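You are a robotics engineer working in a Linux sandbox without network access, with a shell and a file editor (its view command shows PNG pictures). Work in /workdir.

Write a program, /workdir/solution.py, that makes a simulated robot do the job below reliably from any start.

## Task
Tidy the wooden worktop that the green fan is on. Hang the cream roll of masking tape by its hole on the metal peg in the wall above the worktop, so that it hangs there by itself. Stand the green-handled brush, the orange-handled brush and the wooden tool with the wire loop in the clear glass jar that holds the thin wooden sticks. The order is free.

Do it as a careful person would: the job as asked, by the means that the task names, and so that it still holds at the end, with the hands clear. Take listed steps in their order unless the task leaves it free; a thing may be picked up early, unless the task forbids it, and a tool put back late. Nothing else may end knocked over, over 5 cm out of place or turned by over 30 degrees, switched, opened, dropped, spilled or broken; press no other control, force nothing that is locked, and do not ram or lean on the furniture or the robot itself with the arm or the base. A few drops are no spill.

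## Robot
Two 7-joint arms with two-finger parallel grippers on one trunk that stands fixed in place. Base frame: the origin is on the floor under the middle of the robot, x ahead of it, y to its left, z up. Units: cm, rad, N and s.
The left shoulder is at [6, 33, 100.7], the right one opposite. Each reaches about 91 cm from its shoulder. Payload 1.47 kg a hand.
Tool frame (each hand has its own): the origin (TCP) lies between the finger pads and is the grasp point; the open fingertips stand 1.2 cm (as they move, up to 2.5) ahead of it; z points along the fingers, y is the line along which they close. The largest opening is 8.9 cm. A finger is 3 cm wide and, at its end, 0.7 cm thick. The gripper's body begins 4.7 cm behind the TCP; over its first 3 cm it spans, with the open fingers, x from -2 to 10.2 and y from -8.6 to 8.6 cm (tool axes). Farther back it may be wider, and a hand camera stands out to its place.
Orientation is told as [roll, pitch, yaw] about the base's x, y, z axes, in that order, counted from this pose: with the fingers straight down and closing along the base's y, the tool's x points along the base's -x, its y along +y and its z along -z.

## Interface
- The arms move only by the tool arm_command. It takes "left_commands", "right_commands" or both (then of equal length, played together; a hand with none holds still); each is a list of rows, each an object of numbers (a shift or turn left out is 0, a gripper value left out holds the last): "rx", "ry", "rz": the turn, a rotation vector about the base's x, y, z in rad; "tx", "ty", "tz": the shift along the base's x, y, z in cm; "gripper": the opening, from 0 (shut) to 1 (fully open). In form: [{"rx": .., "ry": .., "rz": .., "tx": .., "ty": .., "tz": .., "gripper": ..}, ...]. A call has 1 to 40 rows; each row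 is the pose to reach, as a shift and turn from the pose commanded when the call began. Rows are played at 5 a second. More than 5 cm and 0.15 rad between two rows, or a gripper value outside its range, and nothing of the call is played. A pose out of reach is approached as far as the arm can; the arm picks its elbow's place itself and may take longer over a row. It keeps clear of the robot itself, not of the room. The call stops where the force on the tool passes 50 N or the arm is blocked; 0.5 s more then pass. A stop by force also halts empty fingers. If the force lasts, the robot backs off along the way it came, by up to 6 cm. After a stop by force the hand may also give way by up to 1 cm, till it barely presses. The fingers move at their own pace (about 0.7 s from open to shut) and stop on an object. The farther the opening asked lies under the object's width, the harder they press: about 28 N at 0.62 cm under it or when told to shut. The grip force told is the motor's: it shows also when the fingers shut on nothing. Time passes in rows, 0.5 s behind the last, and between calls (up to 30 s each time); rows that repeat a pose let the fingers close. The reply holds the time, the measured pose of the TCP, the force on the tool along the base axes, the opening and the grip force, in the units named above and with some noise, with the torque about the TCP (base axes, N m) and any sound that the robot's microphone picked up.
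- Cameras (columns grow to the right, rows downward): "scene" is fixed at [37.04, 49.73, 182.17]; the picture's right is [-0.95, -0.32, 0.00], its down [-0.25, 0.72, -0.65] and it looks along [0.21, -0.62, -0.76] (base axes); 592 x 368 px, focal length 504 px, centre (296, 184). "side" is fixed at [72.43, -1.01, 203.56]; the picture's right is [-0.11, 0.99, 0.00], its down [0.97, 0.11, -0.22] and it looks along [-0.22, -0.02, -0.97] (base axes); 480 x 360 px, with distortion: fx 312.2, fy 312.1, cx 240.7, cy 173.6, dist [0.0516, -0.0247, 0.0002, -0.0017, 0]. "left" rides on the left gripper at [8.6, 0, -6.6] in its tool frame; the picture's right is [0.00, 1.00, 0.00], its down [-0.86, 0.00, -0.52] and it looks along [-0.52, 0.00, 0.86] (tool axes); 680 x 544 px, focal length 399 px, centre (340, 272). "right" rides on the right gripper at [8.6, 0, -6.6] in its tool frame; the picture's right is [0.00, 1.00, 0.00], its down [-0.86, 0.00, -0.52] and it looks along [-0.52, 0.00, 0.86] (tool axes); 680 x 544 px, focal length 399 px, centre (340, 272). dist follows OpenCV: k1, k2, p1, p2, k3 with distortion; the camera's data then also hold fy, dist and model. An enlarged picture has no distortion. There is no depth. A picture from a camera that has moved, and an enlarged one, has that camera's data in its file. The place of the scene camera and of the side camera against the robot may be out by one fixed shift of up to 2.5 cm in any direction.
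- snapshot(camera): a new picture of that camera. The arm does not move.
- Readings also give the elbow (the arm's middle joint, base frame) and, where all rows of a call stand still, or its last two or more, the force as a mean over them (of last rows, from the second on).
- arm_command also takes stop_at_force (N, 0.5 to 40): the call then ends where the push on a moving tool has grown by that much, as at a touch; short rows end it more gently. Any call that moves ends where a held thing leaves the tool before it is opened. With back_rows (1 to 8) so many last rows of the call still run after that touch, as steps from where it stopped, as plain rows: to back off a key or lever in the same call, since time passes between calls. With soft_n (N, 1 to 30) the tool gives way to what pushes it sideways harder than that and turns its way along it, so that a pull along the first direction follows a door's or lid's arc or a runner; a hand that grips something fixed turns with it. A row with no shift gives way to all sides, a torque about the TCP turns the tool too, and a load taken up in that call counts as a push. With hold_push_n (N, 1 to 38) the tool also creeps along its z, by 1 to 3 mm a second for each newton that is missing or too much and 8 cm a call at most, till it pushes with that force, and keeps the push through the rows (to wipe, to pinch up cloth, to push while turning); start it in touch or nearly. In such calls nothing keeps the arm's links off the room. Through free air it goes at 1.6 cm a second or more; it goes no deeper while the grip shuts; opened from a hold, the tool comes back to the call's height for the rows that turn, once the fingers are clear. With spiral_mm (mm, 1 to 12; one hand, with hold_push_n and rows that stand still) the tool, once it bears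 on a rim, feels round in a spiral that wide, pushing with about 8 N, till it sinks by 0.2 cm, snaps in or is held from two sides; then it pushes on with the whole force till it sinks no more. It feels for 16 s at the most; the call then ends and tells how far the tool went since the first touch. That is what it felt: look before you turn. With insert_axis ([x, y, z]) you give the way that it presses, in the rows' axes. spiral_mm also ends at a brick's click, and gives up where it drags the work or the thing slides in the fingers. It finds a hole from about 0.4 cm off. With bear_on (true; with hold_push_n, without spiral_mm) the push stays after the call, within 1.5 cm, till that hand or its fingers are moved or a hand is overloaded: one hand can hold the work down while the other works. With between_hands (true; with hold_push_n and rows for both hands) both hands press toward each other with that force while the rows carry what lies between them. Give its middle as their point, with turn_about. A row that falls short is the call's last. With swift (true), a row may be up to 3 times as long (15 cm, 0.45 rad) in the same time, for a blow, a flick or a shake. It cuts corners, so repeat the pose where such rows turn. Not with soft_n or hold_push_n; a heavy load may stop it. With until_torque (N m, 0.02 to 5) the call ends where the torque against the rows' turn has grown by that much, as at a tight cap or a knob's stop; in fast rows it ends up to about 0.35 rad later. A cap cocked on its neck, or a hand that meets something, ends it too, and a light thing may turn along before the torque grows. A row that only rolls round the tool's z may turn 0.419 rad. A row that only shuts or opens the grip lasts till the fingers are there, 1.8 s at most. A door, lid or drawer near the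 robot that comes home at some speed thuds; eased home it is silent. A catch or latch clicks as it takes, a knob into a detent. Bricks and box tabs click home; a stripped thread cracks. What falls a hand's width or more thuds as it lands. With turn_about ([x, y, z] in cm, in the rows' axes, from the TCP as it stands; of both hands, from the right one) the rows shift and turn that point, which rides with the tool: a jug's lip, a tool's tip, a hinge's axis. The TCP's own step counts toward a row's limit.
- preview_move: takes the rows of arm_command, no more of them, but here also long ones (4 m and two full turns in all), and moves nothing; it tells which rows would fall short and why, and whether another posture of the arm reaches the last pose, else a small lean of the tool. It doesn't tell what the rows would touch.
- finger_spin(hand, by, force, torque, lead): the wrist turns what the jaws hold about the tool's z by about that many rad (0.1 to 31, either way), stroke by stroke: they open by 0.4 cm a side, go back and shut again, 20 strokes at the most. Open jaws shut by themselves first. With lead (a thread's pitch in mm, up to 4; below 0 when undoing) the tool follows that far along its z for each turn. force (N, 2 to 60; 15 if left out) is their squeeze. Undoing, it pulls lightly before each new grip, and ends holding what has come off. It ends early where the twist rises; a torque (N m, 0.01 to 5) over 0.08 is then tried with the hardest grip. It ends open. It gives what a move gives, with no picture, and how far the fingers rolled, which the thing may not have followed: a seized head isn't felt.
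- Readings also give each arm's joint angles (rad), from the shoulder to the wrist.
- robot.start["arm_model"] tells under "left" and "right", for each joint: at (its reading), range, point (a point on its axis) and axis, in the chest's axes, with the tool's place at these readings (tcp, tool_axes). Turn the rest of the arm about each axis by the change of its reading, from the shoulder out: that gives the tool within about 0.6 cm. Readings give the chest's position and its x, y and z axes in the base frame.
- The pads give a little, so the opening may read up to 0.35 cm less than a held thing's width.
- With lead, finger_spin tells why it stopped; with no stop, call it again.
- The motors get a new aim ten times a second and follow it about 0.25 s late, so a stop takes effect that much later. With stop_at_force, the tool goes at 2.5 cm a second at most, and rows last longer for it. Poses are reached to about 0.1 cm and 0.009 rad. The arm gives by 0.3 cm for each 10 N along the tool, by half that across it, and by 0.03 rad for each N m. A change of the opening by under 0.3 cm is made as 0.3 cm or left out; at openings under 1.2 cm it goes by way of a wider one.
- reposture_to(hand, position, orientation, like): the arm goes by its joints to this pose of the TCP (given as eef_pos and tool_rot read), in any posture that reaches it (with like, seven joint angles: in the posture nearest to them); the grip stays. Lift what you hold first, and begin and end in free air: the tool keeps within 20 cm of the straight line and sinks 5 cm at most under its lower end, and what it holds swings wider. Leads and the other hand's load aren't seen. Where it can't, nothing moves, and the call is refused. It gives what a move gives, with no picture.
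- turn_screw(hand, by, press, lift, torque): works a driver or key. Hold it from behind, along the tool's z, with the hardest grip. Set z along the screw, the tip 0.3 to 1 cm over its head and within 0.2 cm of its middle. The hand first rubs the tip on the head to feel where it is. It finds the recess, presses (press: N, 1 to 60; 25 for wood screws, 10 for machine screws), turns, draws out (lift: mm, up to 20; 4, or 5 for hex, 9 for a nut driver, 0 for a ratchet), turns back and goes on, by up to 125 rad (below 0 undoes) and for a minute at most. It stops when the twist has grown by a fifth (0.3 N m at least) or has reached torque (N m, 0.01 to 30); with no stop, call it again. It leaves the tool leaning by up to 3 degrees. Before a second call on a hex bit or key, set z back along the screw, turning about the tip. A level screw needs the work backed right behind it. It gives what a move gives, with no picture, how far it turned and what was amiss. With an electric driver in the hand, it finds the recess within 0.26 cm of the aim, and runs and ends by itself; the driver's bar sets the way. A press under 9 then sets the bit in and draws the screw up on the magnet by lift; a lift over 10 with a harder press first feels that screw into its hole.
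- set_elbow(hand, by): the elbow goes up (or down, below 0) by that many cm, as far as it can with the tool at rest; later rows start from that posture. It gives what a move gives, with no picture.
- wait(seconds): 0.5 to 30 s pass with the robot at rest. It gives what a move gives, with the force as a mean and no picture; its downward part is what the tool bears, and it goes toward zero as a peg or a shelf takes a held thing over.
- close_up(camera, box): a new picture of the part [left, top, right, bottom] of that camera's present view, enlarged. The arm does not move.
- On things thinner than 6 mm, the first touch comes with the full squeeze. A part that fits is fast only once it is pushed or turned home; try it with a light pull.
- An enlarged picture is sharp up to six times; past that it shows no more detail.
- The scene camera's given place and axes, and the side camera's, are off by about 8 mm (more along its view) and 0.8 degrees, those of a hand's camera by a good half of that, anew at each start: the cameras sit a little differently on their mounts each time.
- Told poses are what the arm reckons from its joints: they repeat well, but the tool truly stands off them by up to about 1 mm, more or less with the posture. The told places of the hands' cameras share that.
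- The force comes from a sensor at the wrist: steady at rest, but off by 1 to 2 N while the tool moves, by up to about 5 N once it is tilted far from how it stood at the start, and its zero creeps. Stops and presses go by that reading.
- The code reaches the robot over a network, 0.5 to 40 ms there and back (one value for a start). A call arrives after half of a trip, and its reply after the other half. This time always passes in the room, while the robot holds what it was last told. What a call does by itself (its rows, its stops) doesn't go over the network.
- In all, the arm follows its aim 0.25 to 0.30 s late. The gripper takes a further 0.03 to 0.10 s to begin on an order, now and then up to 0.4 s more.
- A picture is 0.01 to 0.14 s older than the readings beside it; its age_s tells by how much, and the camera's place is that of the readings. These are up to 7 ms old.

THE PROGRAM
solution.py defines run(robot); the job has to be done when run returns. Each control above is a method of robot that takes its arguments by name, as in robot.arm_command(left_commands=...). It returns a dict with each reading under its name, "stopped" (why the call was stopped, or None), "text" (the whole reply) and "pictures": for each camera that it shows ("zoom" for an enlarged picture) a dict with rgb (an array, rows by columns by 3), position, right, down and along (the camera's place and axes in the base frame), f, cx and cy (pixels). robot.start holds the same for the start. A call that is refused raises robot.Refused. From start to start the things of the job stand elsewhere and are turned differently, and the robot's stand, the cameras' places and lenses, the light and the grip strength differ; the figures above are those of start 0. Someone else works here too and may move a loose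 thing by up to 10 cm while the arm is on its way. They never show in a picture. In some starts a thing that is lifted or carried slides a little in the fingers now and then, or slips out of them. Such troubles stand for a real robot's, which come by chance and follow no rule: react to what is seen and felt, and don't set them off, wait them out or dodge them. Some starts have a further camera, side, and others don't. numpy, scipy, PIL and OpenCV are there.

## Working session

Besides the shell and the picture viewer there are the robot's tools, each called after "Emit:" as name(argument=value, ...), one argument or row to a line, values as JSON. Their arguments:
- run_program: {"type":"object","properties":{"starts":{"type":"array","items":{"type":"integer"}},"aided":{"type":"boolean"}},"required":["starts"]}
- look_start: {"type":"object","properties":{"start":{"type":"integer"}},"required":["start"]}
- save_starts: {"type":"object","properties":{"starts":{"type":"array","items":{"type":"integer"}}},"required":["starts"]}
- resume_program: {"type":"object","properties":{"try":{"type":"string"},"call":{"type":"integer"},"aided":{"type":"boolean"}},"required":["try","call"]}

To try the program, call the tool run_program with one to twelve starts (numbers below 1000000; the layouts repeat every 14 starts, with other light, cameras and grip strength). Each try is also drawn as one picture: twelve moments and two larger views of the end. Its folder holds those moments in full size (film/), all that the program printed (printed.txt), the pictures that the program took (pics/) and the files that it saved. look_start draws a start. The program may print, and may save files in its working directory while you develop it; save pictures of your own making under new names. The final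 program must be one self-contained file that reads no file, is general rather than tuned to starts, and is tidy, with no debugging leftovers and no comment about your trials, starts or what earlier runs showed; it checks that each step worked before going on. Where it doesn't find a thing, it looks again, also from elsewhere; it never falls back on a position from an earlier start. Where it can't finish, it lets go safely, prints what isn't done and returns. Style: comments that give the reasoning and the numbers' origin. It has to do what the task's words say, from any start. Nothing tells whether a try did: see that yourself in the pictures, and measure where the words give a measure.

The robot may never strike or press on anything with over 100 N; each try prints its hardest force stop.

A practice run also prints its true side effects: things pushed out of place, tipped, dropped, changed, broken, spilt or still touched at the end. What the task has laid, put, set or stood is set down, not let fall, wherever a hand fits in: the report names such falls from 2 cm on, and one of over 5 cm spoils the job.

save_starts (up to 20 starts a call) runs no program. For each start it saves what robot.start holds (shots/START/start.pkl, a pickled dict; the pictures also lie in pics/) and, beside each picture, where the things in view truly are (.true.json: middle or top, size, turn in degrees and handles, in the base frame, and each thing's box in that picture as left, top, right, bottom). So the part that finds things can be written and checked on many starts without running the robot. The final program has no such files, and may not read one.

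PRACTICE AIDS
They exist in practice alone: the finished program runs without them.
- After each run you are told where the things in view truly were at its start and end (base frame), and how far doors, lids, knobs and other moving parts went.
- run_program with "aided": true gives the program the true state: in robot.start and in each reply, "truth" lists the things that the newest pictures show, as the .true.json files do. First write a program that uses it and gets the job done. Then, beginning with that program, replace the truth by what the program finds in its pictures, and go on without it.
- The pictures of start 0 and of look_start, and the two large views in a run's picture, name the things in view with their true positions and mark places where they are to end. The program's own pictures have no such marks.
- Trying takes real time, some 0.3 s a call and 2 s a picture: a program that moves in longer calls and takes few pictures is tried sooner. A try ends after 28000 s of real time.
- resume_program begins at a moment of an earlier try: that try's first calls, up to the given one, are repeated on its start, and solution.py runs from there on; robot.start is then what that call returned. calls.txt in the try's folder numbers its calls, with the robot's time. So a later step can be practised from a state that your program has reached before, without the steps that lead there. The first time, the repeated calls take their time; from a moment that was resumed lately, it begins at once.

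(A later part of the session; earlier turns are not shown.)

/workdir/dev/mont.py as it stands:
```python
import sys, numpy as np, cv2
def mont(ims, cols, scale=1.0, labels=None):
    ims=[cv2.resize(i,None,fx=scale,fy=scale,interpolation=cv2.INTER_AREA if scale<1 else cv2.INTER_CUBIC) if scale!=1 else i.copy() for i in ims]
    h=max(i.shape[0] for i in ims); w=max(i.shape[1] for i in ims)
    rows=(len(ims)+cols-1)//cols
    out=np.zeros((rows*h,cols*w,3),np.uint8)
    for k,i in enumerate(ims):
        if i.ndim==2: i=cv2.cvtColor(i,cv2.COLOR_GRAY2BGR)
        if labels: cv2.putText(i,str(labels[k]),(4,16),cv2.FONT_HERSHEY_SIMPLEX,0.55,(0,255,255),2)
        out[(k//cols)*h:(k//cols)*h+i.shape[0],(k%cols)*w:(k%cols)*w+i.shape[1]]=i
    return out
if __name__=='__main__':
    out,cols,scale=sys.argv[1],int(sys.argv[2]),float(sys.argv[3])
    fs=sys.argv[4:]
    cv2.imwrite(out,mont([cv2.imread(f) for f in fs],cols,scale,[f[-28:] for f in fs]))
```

View /workdir/dev/m1.png

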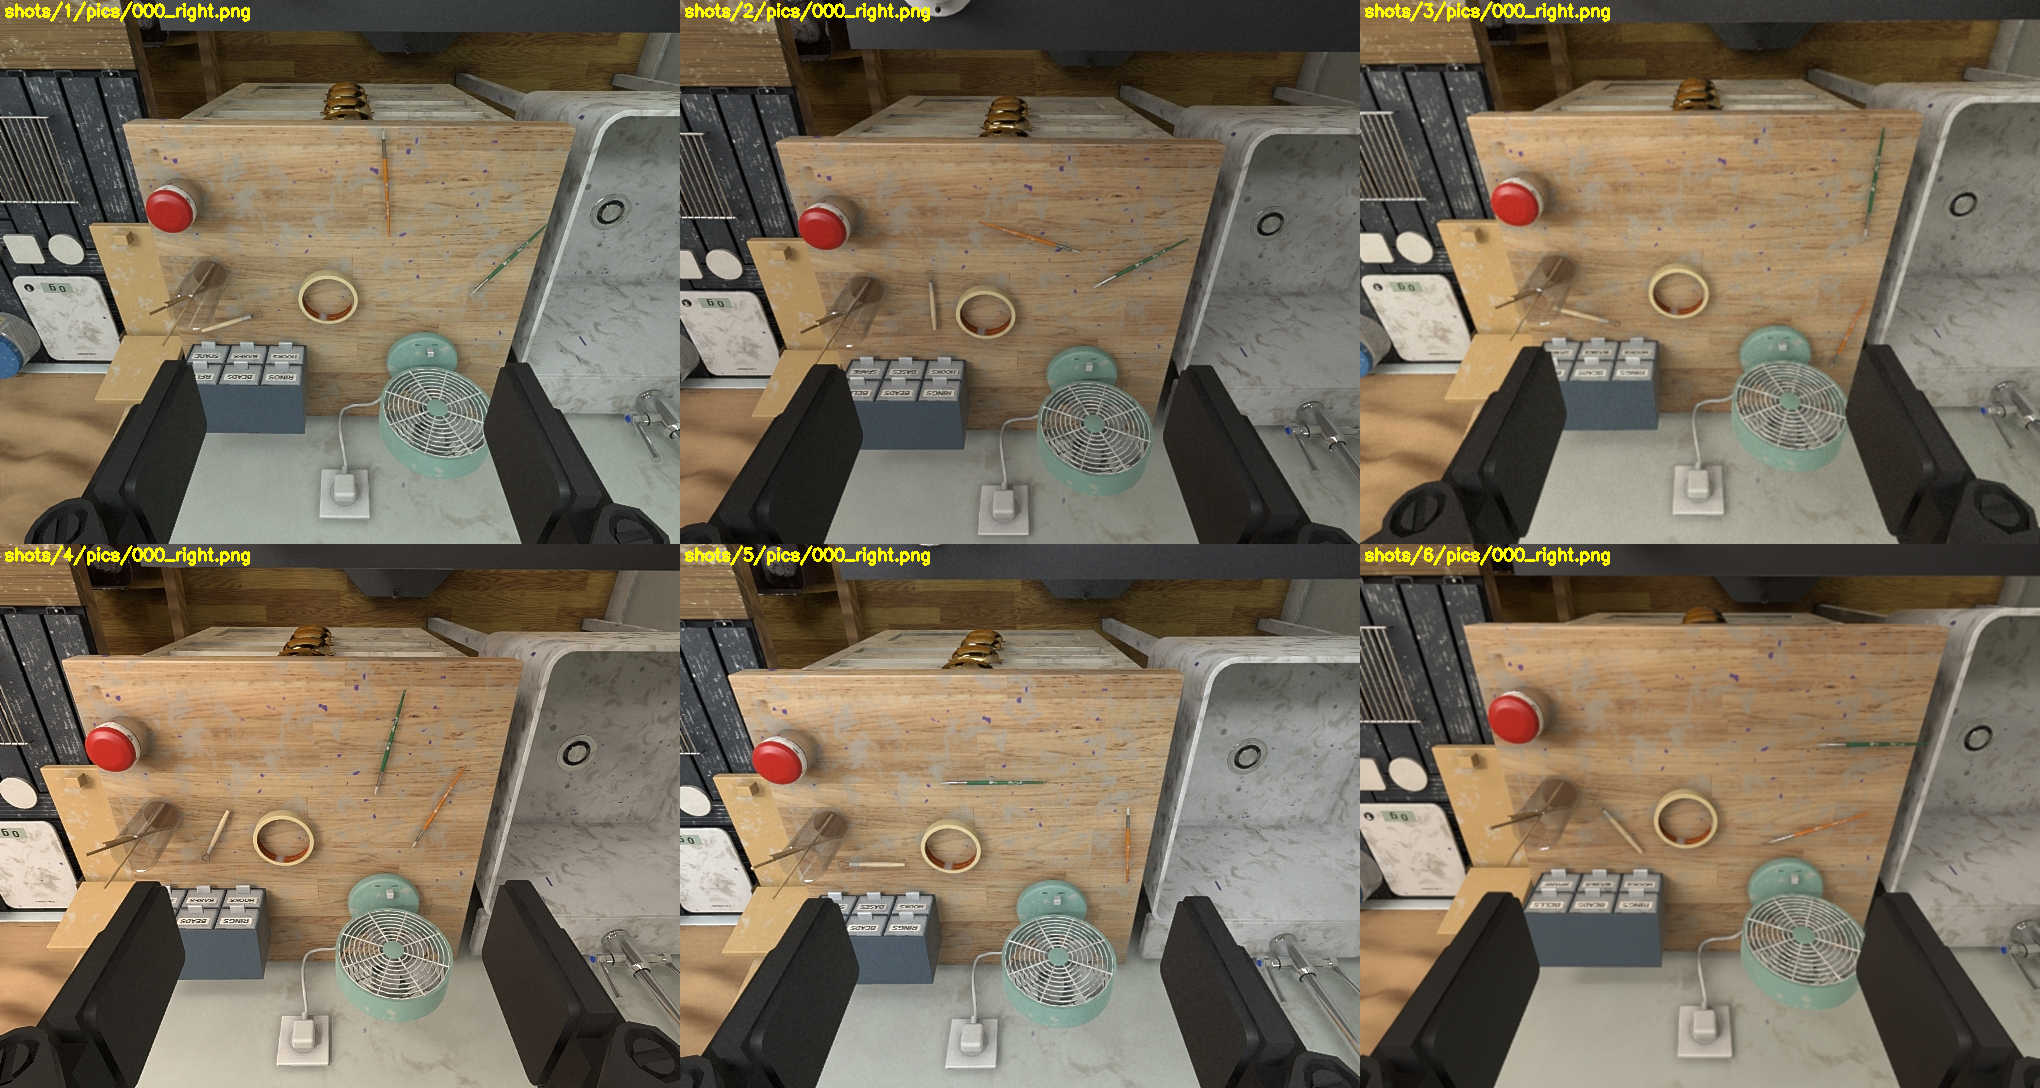

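View /workdir/dev/m2.png

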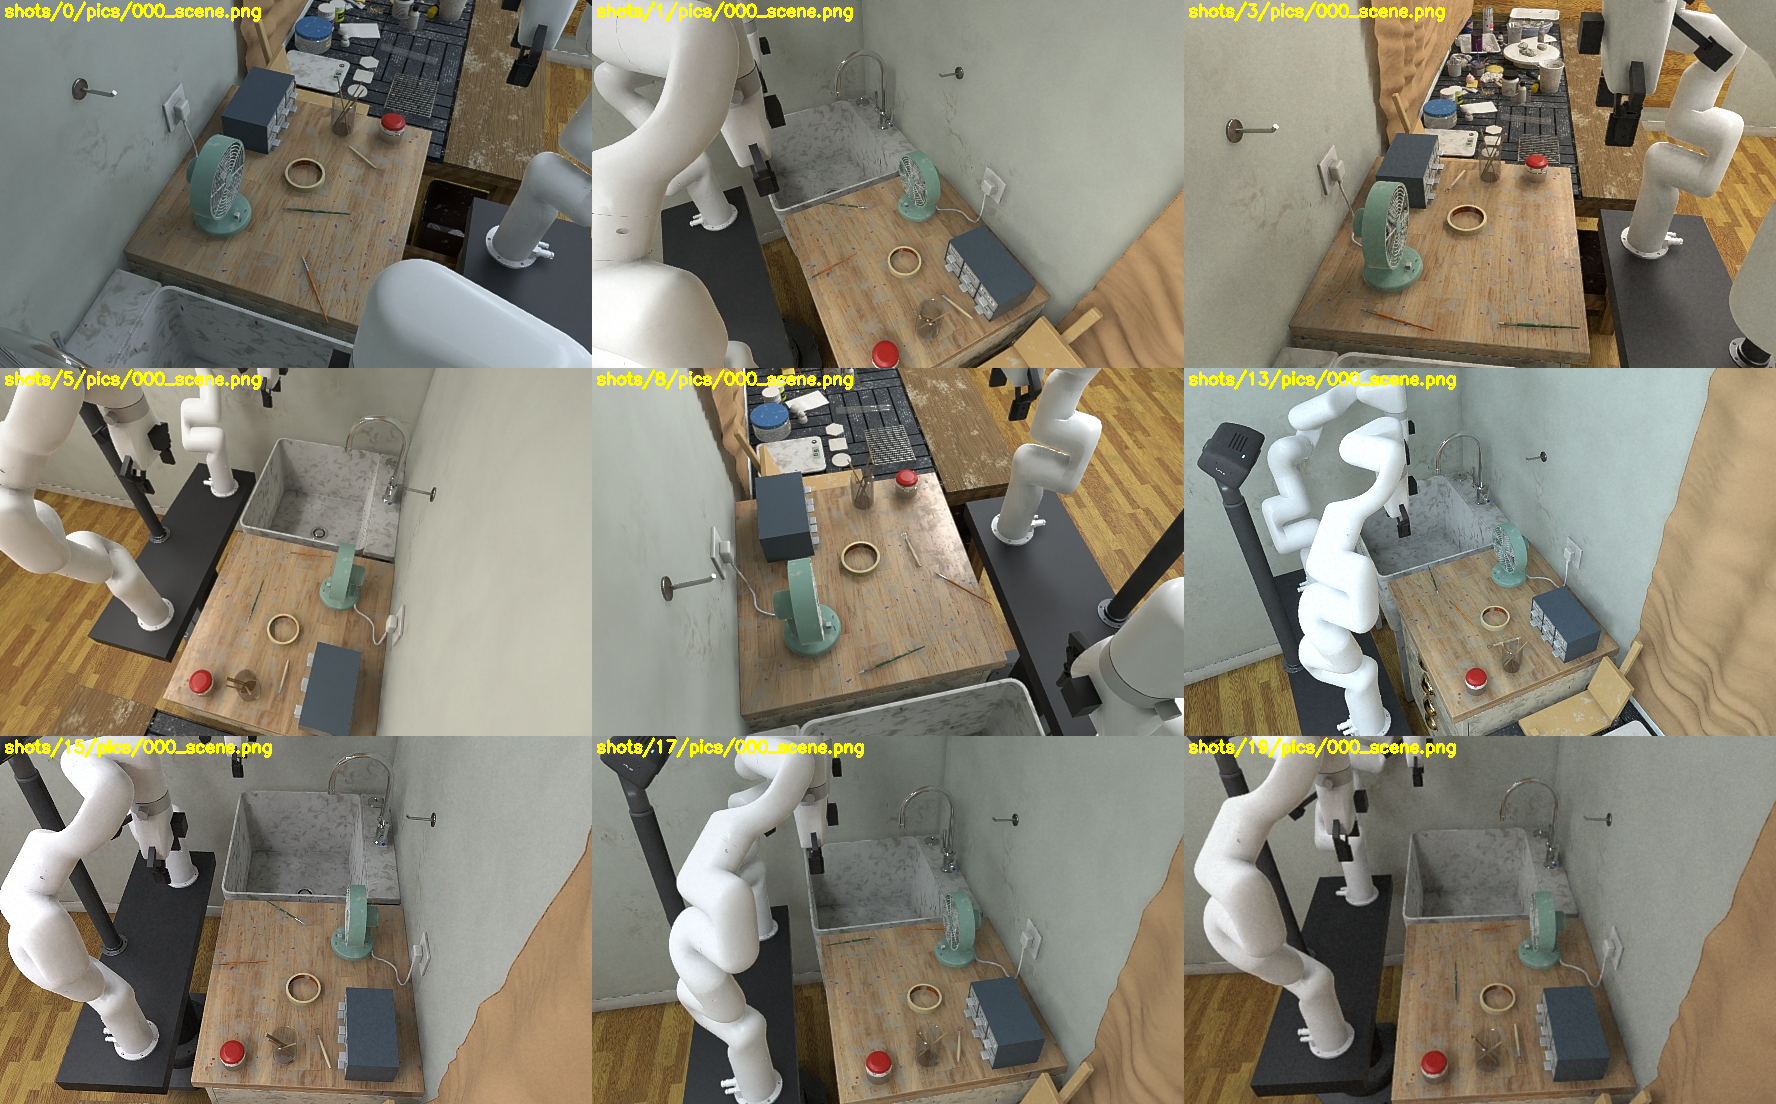

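```bash
cd /workdir; cat > dev/base.py <<'E'
import numpy as np, cv2, pickle, time
from scipy.spatial.transform import Rotation as Rot
DOWN=np.diag([-1.,1.,-1.])
def unit(v):
    v=np.asarray(v,float); return v/np.linalg.norm(v)
def pose_of(r,hand='right'):
    return np.array(r[hand+'_eef_pos'],float), Rot.from_euler('xyz',r[hand+'_tool_rot']).as_matrix()@DOWN
def frame(z,x):
    z=unit(z); x=unit(np.asarray(x,float)-z*np.dot(x,z)); return np.column_stack([x,np.cross(z,x),z])
class Arm:
    def __init__(s,robot,hand='right'):
        s.robot=robot; s.hand=hand; s.r=robot.start; s.n=0
    def pose(s): return pose_of(s.r,s.hand)
    def rows(s,p,R,grip=None,step=4.0,turn=0.13):
        p0,R0=s.pose(); d=np.asarray(p,float)-p0; w=Rot.from_matrix(R@R0.T).as_rotvec()
        n=int(max(1,np.ceil(np.linalg.norm(d)/step),np.ceil(np.linalg.norm(w)/turn)))
        out=[]
        for i in range(1,n+1):
            a=i/n; row=dict(zip(('tx','ty','tz','rx','ry','rz'),map(float,np.r_[d*a,w*a])))
            if grip is not None: row['gripper']=grip
            out.append(row)
        return out
    def move(s,p,R,grip=None,step=4.0,turn=0.13,**kw):
        rows=s.rows(p,R,grip,step,turn)
        s.r=s.robot.arm_command(**{s.hand+'_commands':rows[:40]},**kw)
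        pp,RR=s.pose()
        print('move',np.round(p,1),'err',np.round(pp-p,2),round(float(np.linalg.norm(Rot.from_matrix(R@RR.T).as_rotvec())),3),s.r['stopped'],list(s.r.get('pictures',{})),s.r[s.hand+'_joint angles'])
        return s.r
    def snap(s,name,cam=None):
        r=s.robot.snapshot(camera=cam or s.hand)
        pickle.dump(r,open(name+'.pkl','wb'))
        return r
    def zoom(s,name,box,cam=None):
        r=s.robot.close_up(camera=cam or s.hand,box=box)
        pickle.dump(r,open(name+'.pkl','wb'))
        return r
CAM=np.array([8.6,0,-6.6]); ALONG=np.array([-0.518,0,0.855]); CDOWN=np.array([-0.855,0,-0.518]); 
TC=np.column_stack([[0,1,0],unit(CDOWN),unit(ALONG)])
def look_pose(eye,target,down):
    a=unit(np.asarray(target,float)-eye); d=unit(np.asarray(down,float)-a*np.dot(down,a)); C=np.column_stack([np.cross(d,a),d,a])
    R=C@TC.T
    return np.asarray(eye,float)-R@CAM,R
E
cat dev/base.py > solution.py; cat >> solution.py <<'E'
def run(robot):
    a=Arm(robot)
    t=time.time()
    r=a.move([40,-25,125],DOWN)
    print(r['text']); print(time.time()-t, r.keys())
    r=a.snap('s0'); print(r['text']); print(r.keys())
    print(robot.preview_move(right_commands=[dict(tx=60,ty=0,tz=0)]))
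    jar=np.array([49.8,-41,93])
    a.move(*look_pose(jar+[-20,0,20],jar,[1,0,0])); a.snap('j1')
    r=a.zoom('j1z',[227,181,453,363]); print(r['text'], {k:(v if k!='rgb' else v.shape) for k,v in r['pictures']['zoom'].items()})
    a.move(*look_pose(jar+[0,0,27],jar,[1,0,0])); a.snap('j2')
    a.move(*look_pose(jar+[-10,18,20],jar,[1,-0.5,0])); a.snap('j3')
    a.move([40,-20,120],DOWN,grip=0.0); a.snap('c1')
    peg=np.array([81.5,5,127.5])
    a.move(*look_pose(peg+[-30,-20,0],peg,[0,0,1]),grip=1.0); a.snap('p1')
    a.zoom('p1z',[283,227,397,317])
    a.snap('sc','scene')
    print(time.time()-t)
E
```

```text
(no output)
```

Emit:
run_program(
  starts=[1],
  aided=true,
)

```text
start 1: the program ran to its end; ended at 12 s after 16 calls; force stops 0; side effects: none; picture: runs/002_start1/film.png
truly, at the start (base frame, cm): masking tape roll middle [53.8, -22.0, 87.9], turned -90.0 degrees; wall peg top [81.5, 5.0, 127.5], turned -90.0 degrees; worn green brush middle [47.1, 6.1, 87.3], turned 144.0 degrees; stick jar top [49.8, -41.0, 87.5], turned -90.0 degrees; worn orange brush middle [34.9, -13.6, 87.3], turned 7.0 degrees; wire loop tool middle [59.6, -38.8, 87.4], turned 110.0 degrees; tap spout middle [71.7, 42.5, 113.0], turned to 0.0 degrees (shut 0.0, open 60.0)
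truly, at the end (base frame, cm): masking tape roll middle [53.8, -22.0, 87.9], turned -90.0 degrees; wall peg top [81.5, 5.0, 127.5], turned -90.0 degrees; worn green brush middle [47.1, 6.1, 87.3], turned 144.0 degrees; stick jar top [49.8, -41.0, 87.5], turned -90.0 degrees; worn orange brush middle [34.9, -13.6, 87.3], turned 7.0 degrees; wire loop tool middle [59.6, -38.8, 87.4], turned 110.0 degrees; fan rotor middle [67.8, -5.0, 100.5], turned to -0.0 degrees (shut 0.0, open 360.0); small drying fan plug middle [83.8, -19.0, 103.0], turned -90.0 degrees; small drying fan middle [68.0, -5.0, 98.0], turned -90.0 degrees; tap spout middle [71.7, 42.5, 113.0], turned to 0.0 degrees (shut 0.0, open 60.0); fan switch middle [64.2, -4.3, 89.6], slid to 0.0 (shut 0.0, open 1.4); small rings drawer middle [70.5, -29.7, 93.6], slid to 0.0 (shut 0.0, open 8.5)
truly, parts that move: tap spout turns from 0 (shut) to 60 (open) degrees: 0 at the start, 0 to 0 on the way, 0 at the end; dial turns from 0 (shut) to 355 (open) degrees: 0 at the start, 0 to 0 on the way, 0 at the end; fan rotor turns from 0 (shut) to 360 (open) degrees: -0 at the start, -0 to -0 on the way, -0 at the end; small bells drawer slides from 0 (shut) to 85 (open) mm: 0 at the start, 0 to 0 on the way, 0 at the end; small beads drawer slides from 0 (shut) to 85 (open) mm: 0 at the start, 0 to 0 on the way, 0 at the end; small rings drawer slides from 0 (shut) to 85 (open) mm: 0 at the start, 0 to 0 on the way, 0 at the end; fan switch slides from 0 (shut) to 14 (open) mm: 0 at the start, 0 to 0 on the way, 0 at the end
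': [59.6, -38.8, 87.4], 'size': [11.5, 1.8, 0.9], 'yaw': 110.0, 'tilt': 1, 'foot_top_z': [86.9, 88.0]}, {'name': 'wooden dowel', 'centre': [48.7, -40.8, 94.4], 'size': [15.0, 0.4, 0.4], 'yaw': -158.0, 'tilt': 65, 'foot_top_z': [87.5, 101.3]}, {'name': 'wooden dowel', 'centre': [48.9, -41.3, 94.3], 'size': [15.0, 0.4, 0.4], 'yaw': -162.0, 'tilt': 64, 'foot_top_z': [87.5, 101.1]}, {'name': 'wooden dowel', 'centre': [49.3, -42.6, 95.0], 'size': [16.0, 0.4, 0.4], 'yaw': -156.0, 'tilt': 67, 'foot_top_z': [87.5, 102.4]}, {'name': 'wooden dowel', 'centre': [50.2, -42.1, 94.4], 'size': [15.0, 0.4, 0.4], 'yaw': -39.0, 'tilt': 65, 'foot_top_z': [87.5, 101.2]}, {'name': 'dial', 'centre': [37.0, -43.0, 91.8], 'moves': 'turns', 'axis': [0.0, 0.0, -1.0], 'pivot': [37.0, -43.0, 90.9], 'now': 0.0, 'shut_open': [0.0, 355.0]}, {'name': 'stick jar', 'centre': [49.8, -41.0, 92.3], 'size': [6.2, 6.0, 10.5], 'yaw': -90.0, 'tilt': 0, 'foot_top_z': [87.0, 97.5]}, {'name': 'kitchen timer', 'centre': [37.0, -43.0, 88.7], 'size': [6.2, 6.2, 3.4], 'yaw': -90.0, 'tilt': 0, 'foot_top_z': [87.0, 90.4]}, {'name': 'tap spout', 'centre': [71.7, 42.5, 113.0], 'handles': [[60.5, 42.5, 109.3]], 'moves': 'turns', 'axis': [0.0, 0.0, 1.0], 'pivot': [79.5, 42.5, 95.0], 'now': 0.0, 'shut_open': [0.0, 60.0]}, {'name': 'fan rotor', 'centre': [67.8, -5.0, 100.5], 'moves': 'turns', 'axis': [1.0, 0.0, 0.0], 'pivot': [68.0, -5.0, 100.5], 'now': -0.0, 'shut_open': [0.0, 360.0]}, {'name': 'key ring', 'centre': [67.3, -28.8, 92.7], 'size': [2.7, 2.7, 0.2], 'yaw': -90.0, 'tilt': 0, 'foot_top_z': [92.6, 92.8]}], 'pictures': {}}
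move [ 39.7 -41.  108.6] err [-0.09  0.13  0.06] 0.006 None [] [0.833, -0.951, -0.674, 2.292, -0.611, 1.436, -2.801]
2.99 times; it has an f, cx and cy of its own {'position': array([ 29.68, -40.93, 113.09]), 'right': array([-0.0024,  1.    ,  0.0045]), 'down': array([ 0.7078, -0.0015,  0.7064]), 'along': array([ 0.7064,  0.0049, -0.7078]), 'f': 1193.0, 'cx': 340.0, 'cy': 272.0, 'age_s': 0.115, 'rgb': (544, 680, 3)}
move [ 53.7 -41.  109.9] err [ 0.07 -0.05  0.04] 0.004 None [] [2.693, -0.855, -2.086, 0.581, -0.703, 2.461, -3.014]
move [ 46.7 -29.7 108. ] err [-0.05 -0.01 -0.04] 0.01 None [] [1.773, -0.115, -1.354, 1.768, -0.517, 1.765, -2.26]
move [ 40 -20 120] err [-0.03 -0.07  0.02] 0.008 None [] [1.735, -0.593, -0.84, 1.628, -0.452, 1.901, -2.316]
move [ 59.9  -9.4 131.4] err [-0.12  0.13  0.05] 0.009 None [] [1.997, -0.737, -1.054, 1.689, -1.009, 0.852, -2.73]
19.709266662597656
```

```bash
cd /workdir; ls -R runs/002_start1 | head -60; cut -c1-900 runs/002_start1/printed.txt | head -70; cat runs/002_start1/calls.txt | cut -c1-200; python3 - <<'E'
import pickle,glob
seen={}
for f in glob.glob('runs/002_start1/*.pkl'):
    r=pickle.load(open(f,'rb'))
    for o in r.get('truth',[]): seen[o['name']+str(o.get('centre'))]=o
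for k,o in sorted(seen.items()): print(o)
E
```

```text
runs/002_start1:
c1.pkl
calls.txt
film
film.png
j1.pkl
j1z.pkl
j2.pkl
j3.pkl
p1.pkl
p1z.pkl
pics
printed.txt
s0.pkl
sc.pkl
solution.py

runs/002_start1/film:
00_0s.png
01_0s.png
02_6s.png
03_6s.png
04_6s.png
05_12s.png
06_12s.png
07_12s.png
08_12s.png
09_12s.png
10_12s.png
11_12s.png

runs/002_start1/pics:
000_left.json
000_left.png
000_right.json
000_right.png
000_scene.json
000_scene.png
000_side.json
000_side.png
002_right.json
002_right.png
005_right.json
005_right.png
006_zoom.json
006_zoom.png
009_right.json
009_right.png
011_right.json
011_right.png
013_right.json
013_right.png
016_right.json
016_right.png
017_zoom.json
017_zoom.png
018_scene.json
018_scene.png
move [ 40 -25 125] err [ 0.03 -0.02 -0.09] 0.004 None [] [1.056, -0.314, -0.586, 1.452, -0.187, 1.951, -2.719]
clock: 1.8
left_eef_pos: [32.73, 33.04, 122.95]
left_tool_rot: [0.0, 0.0, 0.0]
left_wrist_force: [-0.2, -0.2, -0.1]
left_ft_torque: [0.02, -0.04, 0.0]
left_gripper_width: 8.88
left_gripper_force: 0.1
left_joint angles: [0.993, -0.681, -0.478, 1.733, -0.326, 2.011, -2.676]
left_elbow: [-0.09, 46.7, 126.42]
right_eef_pos: [40.03, -25.02, 124.91]
right_tool_rot: [-0.002, 0.004, 0.0]
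right_wrist_force: [0.8, 0.3, -1.0]
right_ft_torque: [-0.03, 0.12, 0.0]
right_gripper_width: 8.88
right_gripper_force: 0.0
right_joint angles: [1.056, -0.314, -0.586, 1.452, -0.187, 1.951, -2.719]
right_elbow: [6.09, -38.71, 129.9]
right joints allow a turn about the tool's z of: [5.934, -0.349]
chest position: [0.03, 0.0, 100.69]
chest axes: [[1.0, 0.0, -0.0001], [0.0, 1.0, -0.0001], [0.0001, 0.0001, 1.0]]
1.534355878829956 dict_keys(['stopped', 'text', 'clock', 'left_eef_pos', 'left_tool_rot', 'left_wrist_force', 'left_ft_torque', 'left_gripper_width', 'left_gripper_force', 'left_joint angles', 'left_elbow', 'right_eef_pos', 'right_tool_rot', 'right_wrist_force', 'right_ft_torque', 'right_gripper_width', 'right_gripper_force', 'right_joint angles', 'right_elbow', "right joints allow a turn about the tool's z of", 'chest position', 'chest axes', 'truth', 'pictures'])
taken
dict_keys(['stopped', 'text', 'taken', 'truth', 'pictures'])
{'stopped': None, 'text': 'right hand would fall short: row 1 (row 1: joint 7 at its end (1 is at the shoulder); short by 44.4 cm and 0.0 rad; no clear posture reaches the last pose from here)', 'right hand would fall short': 'row 1 (row 1: joint 7 at its end (1 is at the shoulder); short by 44.4 cm and 0.0 rad; no clear posture reaches the last pose from here)', 'truth': [{'name': 'masking tape roll', 'centre': [53.8, -22.0, 87.9], 'size': [9.7, 9.5, 1.9], 'yaw': -90.0, 'tilt': 0, 'foot_top_z': [87.0, 88.9]}, {'name': 'wall peg', 'top': [81.5, 5.0, 127.5], 'size': [1.0, 6.0], 'yaw': -90.0}, {'name': 'worn green brush', 'centre': [47.1, 6.1, 87.3], 'size': [16.0, 0.6, 0.6], 'yaw': 144.0, 'tilt': 1, 'foot_top_z': [86.9, 87.7]}, {'name': 'stick jar', 'top': [49.8, -41.0, 87.5], 'size': [4.1, 4.1], 'yaw': -90.0}, {'name': 'worn orange brush', 'centre':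 [34.9, -13.6, 87.3], 'size': [16.0, 0.
move [ 39.7 -41.  108.6] err [-0.09  0.13  0.06] 0.006 None [] [0.833, -0.951, -0.674, 2.292, -0.611, 1.436, -2.801]
2.99 times; it has an f, cx and cy of its own {'position': array([ 29.68, -40.93, 113.09]), 'right': array([-0.0024,  1.    ,  0.0045]), 'down': array([ 0.7078, -0.0015,  0.7064]), 'along': array([ 0.7064,  0.0049, -0.7078]), 'f': 1193.0, 'cx': 340.0, 'cy': 272.0, 'age_s': 0.115, 'rgb': (544, 680, 3)}
move [ 53.7 -41.  109.9] err [ 0.07 -0.05  0.04] 0.004 None [] [2.693, -0.855, -2.086, 0.581, -0.703, 2.461, -3.014]
move [ 46.7 -29.7 108. ] err [-0.05 -0.01 -0.04] 0.01 None [] [1.773, -0.115, -1.354, 1.768, -0.517, 1.765, -2.26]
move [ 40 -20 120] err [-0.03 -0.07  0.02] 0.008 None [] [1.735, -0.593, -0.84, 1.628, -0.452, 1.901, -2.316]
move [ 59.9  -9.4 131.4] err [-0.12  0.13  0.05] 0.009 None [] [1.997, -0.737, -1.054, 1.689, -1.009, 0.852, -2.73]
19.709266662597656
1 1.8 s arm_command
2 1.8 s snapshot
3 1.8 s preview_move
4 3.6 s arm_command
5 3.6 s snapshot
6 3.6 s close_up
7 5.8 s arm_command
8 5.9 s snapshot
9 7.8 s arm_command
10 7.8 s snapshot
11 9.6 s arm_command
12 9.6 s snapshot
13 12.0 s arm_command
14 12.0 s snapshot
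15 12.0 s close_up
16 12.1 s snapshot
{'name': 'dial', 'centre': [37.0, -43.0, 91.8], 'moves': 'turns', 'axis': [0.0, 0.0, -1.0], 'pivot': [37.0, -43.0, 90.9], 'now': 0.0, 'shut_open': [0.0, 355.0]}
{'name': 'fan rotor', 'centre': [67.8, -5.0, 100.5], 'moves': 'turns', 'axis': [1.0, 0.0, 0.0], 'pivot': [68.0, -5.0, 100.5], 'now': -0.0, 'shut_open': [0.0, 360.0]}
{'name': 'fan switch', 'centre': [64.2, -4.3, 89.6], 'handles': [[64.2, -4.3, 89.8]], 'moves': 'slides', 'axis': [0.0, -1.0, 0.0], 'now': 0.0, 'shut_open': [0.0, 1.4]}
{'name': 'key ring', 'centre': [67.3, -28.8, 92.7], 'size': [2.7, 2.7, 0.2], 'yaw': -90.0, 'tilt': 0, 'foot_top_z': [92.6, 92.8]}
{'name': 'kitchen timer', 'centre': [37.0, -43.0, 88.7], 'size': [6.2, 6.2, 3.4], 'yaw': -90.0, 'tilt': 0, 'foot_top_z': [87.0, 90.4]}
{'name': 'masking tape roll', 'centre': [53.8, -22.0, 87.9], 'size': [9.7, 9.5, 1.9], 'yaw': -90.0, 'tilt': 0, 'foot_top_z': [87.0, 88.9]}
{'name': 'small beads drawer', 'centre': [70.5, -36.5, 93.6], 'handles': [[64.0, -36.5, 93.1]], 'moves': 'slides', 'axis': [-1.0, 0.0, 0.0], 'now': 0.0, 'shut_open': [0.0, 8.5]}
{'name': 'small bells drawer', 'centre': [70.5, -43.3, 93.6], 'handles': [[64.0, -43.3, 93.1]], 'moves': 'slides', 'axis': [-1.0, 0.0, 0.0], 'now': 0.0, 'shut_open': [0.0, 8.5]}
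{'name': 'small brass bell', 'centre': [67.3, -42.4, 93.2], 'size': [1.6, 1.6, 1.3], 'yaw': -90.0, 'tilt': 0, 'foot_top_z': [92.6, 93.9]}
{'name': 'small drying fan plug', 'centre': [83.8, -19.0, 103.0], 'size': [3.6, 4.0, 4.3], 'yaw': -90.0, 'tilt': 90, 'foot_top_z': [101.0, 105.0]}
{'name': 'small drying fan', 'centre': [68.0, -5.0, 98.0], 'size': [17.4, 13.0, 22.0], 'yaw': -90.0, 'tilt': 0, 'foot_top_z': [87.0, 109.0]}
{'name': 'small rings drawer', 'centre': [70.5, -29.7, 93.6], 'handles': [[64.0, -29.7, 93.1]], 'moves': 'slides', 'axis': [-1.0, 0.0, 0.0], 'now': 0.0, 'shut_open': [0.0, 8.5]}
{'name': 'stick jar', 'top': [49.8, -41.0, 87.5], 'size': [4.1, 4.1], 'yaw': -90.0}
{'name': 'stick jar', 'centre': [49.8, -41.0, 92.3], 'size': [6.2, 6.0, 10.5], 'yaw': -90.0, 'tilt': 0, 'foot_top_z': [87.0, 97.5]}
{'name': 'tap spout', 'centre': [71.7, 42.5, 113.0], 'handles': [[60.5, 42.5, 109.3]], 'moves': 'turns', 'axis': [0.0, 0.0, 1.0], 'pivot': [79.5, 42.5, 95.0], 'now': 0.0, 'shut_open': [0.0, 60.0]}
{'name': 'wall peg', 'top': [81.5, 5.0, 127.5], 'size': [1.0, 6.0], 'yaw': -90.0}
{'name': 'wire loop tool', 'centre': [59.6, -38.8, 87.4], 'size': [11.5, 1.8, 0.9], 'yaw': 110.0, 'tilt': 1, 'foot_top_z': [86.9, 88.0]}
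{'name': 'wooden bead', 'centre': [67.3, -35.6, 93.1], 'size': [1.3, 1.3, 1.0], 'yaw': -90.0, 'tilt': 0, 'foot_top_z': [92.6, 93.6]}
{'name': 'wooden dowel', 'centre': [48.7, -40.8, 94.4], 'size': [15.0, 0.4, 0.4], 'yaw': -158.0, 'tilt': 65, 'foot_top_z': [87.5, 101.3]}
{'name': 'wooden dowel', 'centre': [48.9, -41.3, 94.3], 'size': [15.0, 0.4, 0.4], 'yaw': -162.0, 'tilt': 64, 'foot_top_z': [87.5, 101.1]}
{'name': 'wooden dowel', 'centre': [49.3, -42.6, 95.0], 'size': [16.0, 0.4, 0.4], 'yaw': -156.0, 'tilt': 67, 'foot_top_z': [87.5, 102.4]}
{'name': 'wooden dowel', 'centre': [50.2, -42.1, 94.4], 'size': [15.0, 0.4, 0.4], 'yaw': -39.0, 'tilt': 65, 'foot_top_z': [87.5, 101.2]}
{'name': 'worn green brush', 'centre': [47.1, 6.1, 87.3], 'size': [16.0, 0.6, 0.6], 'yaw': 144.0, 'tilt': 1, 'foot_top_z': [86.9, 87.7]}
{'name': 'worn orange brush', 'centre': [34.9, -13.6, 87.3], 'size': [16.0, 0.6, 0.6], 'yaw': 7.0, 'tilt': 1, 'foot_top_z': [86.9, 87.7]}
```

```bash
cd /workdir; P=runs/002_start1/pics; python3 dev/mont.py dev/m1.png 3 1 $P/006_zoom.png $P/009_right.png $P/011_right.png $P/013_right.png $P/016_right.png $P/017_zoom.png
```

```text
(no output)
```

View /workdir/dev/m1.png

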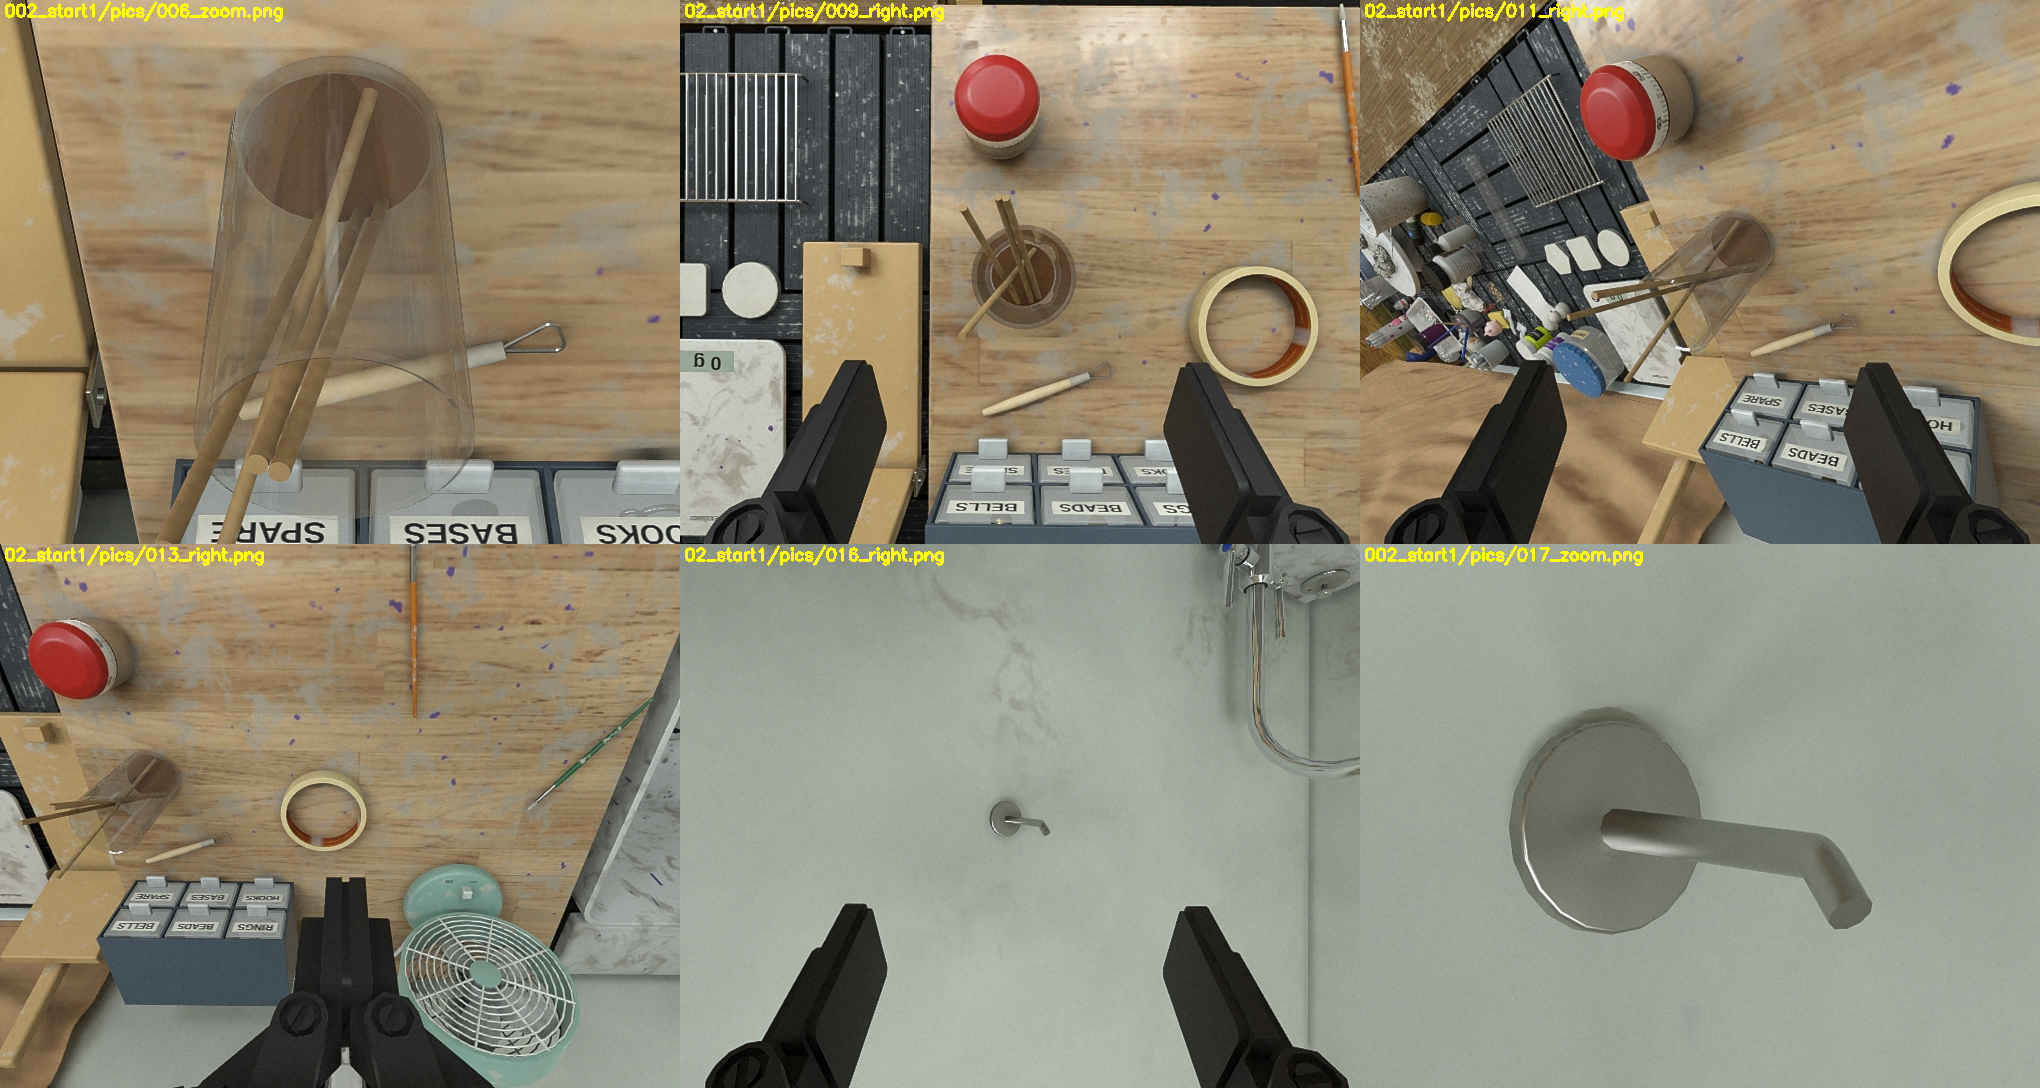

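```bash
cd /workdir; cat dev/base.py > solution.py; cat >> solution.py <<'E'
def run(robot):
    a=Arm(robot); l=Arm(robot,'left')
    Rz=lambda t:Rot.from_euler('z',t).as_matrix()
    P=np.array([45,-15,112.])
    a.move(P,Rz(-np.pi/2)@DOWN,grip=0.3)
    l.move(*look_pose(P+[0,50,8],P+[0,0,8],[0,0,1]))
    l.zoom('g1',[170,136,510,408]); pickle.dump(a.r,open('g1a.pkl','wb'))
    a.move(P,Rz(-np.pi)@DOWN,grip=0.3)
    l.zoom('g2',[170,136,510,408]); pickle.dump(a.r,open('g2a.pkl','wb'))
    a.move(P,Rz(-np.pi/2-np.pi)@DOWN,grip=0.3)
    l.zoom('g3',[170,136,510,408]); pickle.dump(a.r,open('g3a.pkl','wb'))
    l.snap('g4')
    l.move([32,40,125],DOWN)
    a.move(P,Rz(-np.pi)@DOWN,grip=1)
    a.move(*look_pose(np.array([64,-36,130.]),[64,-36,87],[-1,0,0])); a.snap('b1')
    a.move(*look_pose(np.array([62,-5,135.]),[62,-5,87],[-1,0,0])); a.snap('b2')
    a.move(*look_pose(np.array([50,-18,150.]),[53,-18,87],[-1,0,0])); a.snap('b3')
E
```

```text
(no output)
```

Emit:
run_program(
  starts=[1],
)

```text
start 1: the program ran to its end; ended at 27 s after 16 calls; force stops 0; side effects: none; picture: runs/003_start1/film.png
truly, at the start (base frame, cm): masking tape roll middle [53.8, -22.0, 87.9], turned -90.0 degrees; wall peg top [81.5, 5.0, 127.5], turned -90.0 degrees; worn green brush middle [47.1, 6.1, 87.3], turned 144.0 degrees; stick jar top [49.8, -41.0, 87.5], turned -90.0 degrees; worn orange brush middle [34.9, -13.6, 87.3], turned 7.0 degrees; wire loop tool middle [59.6, -38.8, 87.4], turned 110.0 degrees; tap spout middle [71.7, 42.5, 113.0], turned to 0.0 degrees (shut 0.0, open 60.0)
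truly, at the end (base frame, cm): masking tape roll middle [53.8, -22.0, 87.9], turned -90.0 degrees; wall peg top [81.5, 5.0, 127.5], turned -90.0 degrees; worn green brush middle [47.1, 6.1, 87.3], turned 144.0 degrees; stick jar top [49.8, -41.0, 87.5], turned -90.0 degrees; worn orange brush middle [34.9, -13.6, 87.3], turned 7.0 degrees; wire loop tool middle [59.6, -38.8, 87.4], turned 110.0 degrees; tap spout middle [71.7, 42.5, 113.0], turned to 0.0 degrees (shut 0.0, open 60.0)
truly, parts that move: tap spout turns from 0 (shut) to 60 (open) degrees: 0 at the start, 0 to 0 on the way, 0 at the end; fan rotor turns from 0 (shut) to 360 (open) degrees: -0 at the start, -0 to -0 on the way, -0 at the end; fan switch slides from 0 (shut) to 14 (open) mm: 0 at the start, 0 to 0 on the way, 0 at the end; small rings drawer slides from 0 (shut) to 85 (open) mm: 0 at the start, 0 to 0 on the way, 0 at the end; small beads drawer slides from 0 (shut) to 85 (open) mm: 0 at the start, 0 to 0 on the way, 0 at the end; small bells drawer slides from 0 (shut) to 85 (open) mm: 0 at the start, 0 to 0 on the way, 0 at the end; small bases drawer slides from 0 (shut) to 85 (open) mm: 0 at the start, 0 to 0 on the way, 0 at the end
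move [ 45. -15. 112.] err [-0.07 -0.05 -0.04] 0.0 None [] [0.756, -0.161, -0.288, 1.77, -0.045, 1.525, -1.1]
move [ 45.   24.9 123.9] err [-1.05  0.63 -0.13] 0.148 None [] [3.06, -1.77, 0.354, 1.756, -1.491, 2.531, -3.06]
move [ 45. -15. 112.] err [0.02 0.12 0.02] 0.001 None [] [0.614, -0.15, -0.162, 1.765, -0.023, 1.525, 0.456]
move [ 45. -15. 112.] err [ 0.03 -0.07  0.01] 0.002 None [] [0.478, -0.15, -0.044, 1.765, -0.007, 1.527, 2.007]
move [ 32  40 125] err [0.02 0.06 0.07] 0.003 None [] [2.269, -1.22, -0.248, 1.422, -0.848, 2.826, -1.78]
move [ 45. -15. 112.] err [-0.02  0.04  0.04] 0.004 None [] [0.648, -0.154, -0.192, 1.763, -0.031, 1.529, 0.456]
move [ 60.1 -36.  119.9] err [-0.01  0.06 -0.03] 0.008 None [] [0.45, -0.183, -0.456, 1.765, -0.087, 1.002, 0.012]
move [ 58.1  -5.  124.9] err [ 0.07 -0.08 -0.08] 0.008 None [] [0.649, 0.127, -0.054, 1.267, -0.295, 1.293, 0.618]
move [ 46.5 -18.  139.7] err [0.   0.07 0.08] 0.007 None [] [0.744, -0.171, -0.171, 1.133, -0.335, 1.648, 0.443]
```

```bash
cd /workdir; cat > dev/g.py <<'E'
import sys; sys.path.insert(0,'dev')
from base import *; from mont import mont
D='runs/003_start1/'
def proj(p,X):
    d=np.asarray(X,float)-p['position']; z=d@p['along']
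    return np.stack([p['cx']+p['f']*(d@p['right'])/z,p['cy']+p['f']*(d@p['down'])/z],-1)
ims=[]
for n,ax in (('g1',1),('g2',0),('g3',1)):
    p=pickle.load(open(D+n+'.pkl','rb'))['pictures']['zoom']; P,R=pose_of(pickle.load(open(D+n+'a.pkl','rb')))
    im=cv2.resize(p['rgb'][...,::-1],None,fx=1.5,fy=1.5,interpolation=cv2.INTER_CUBIC); im=(255*(im/255.)**0.6).astype(np.uint8)
    for u in range(-12,13,2):
        for z in range(-24,5,2):
            q=np.zeros(3); q[ax]=u; q[2]=z
            c=proj(p,P+R@q)*1.5
            cv2.circle(im,tuple(int(round(v)) for v in c),2,(0,0,255) if u==0 or z==0 else (0,255,0),-1)
    ims.append(im[::-1,200:820].copy())
cv2.imwrite('dev/m1.png',mont(ims,3))
cv2.imwrite('dev/m2.png',mont([pickle.load(open(D+n+'.pkl','rb'))['pictures']['right']['rgb'][...,::-1] for n in ('b1','b2','b3')],3))
E
python3 dev/g.py
```

```text
(no output)
```

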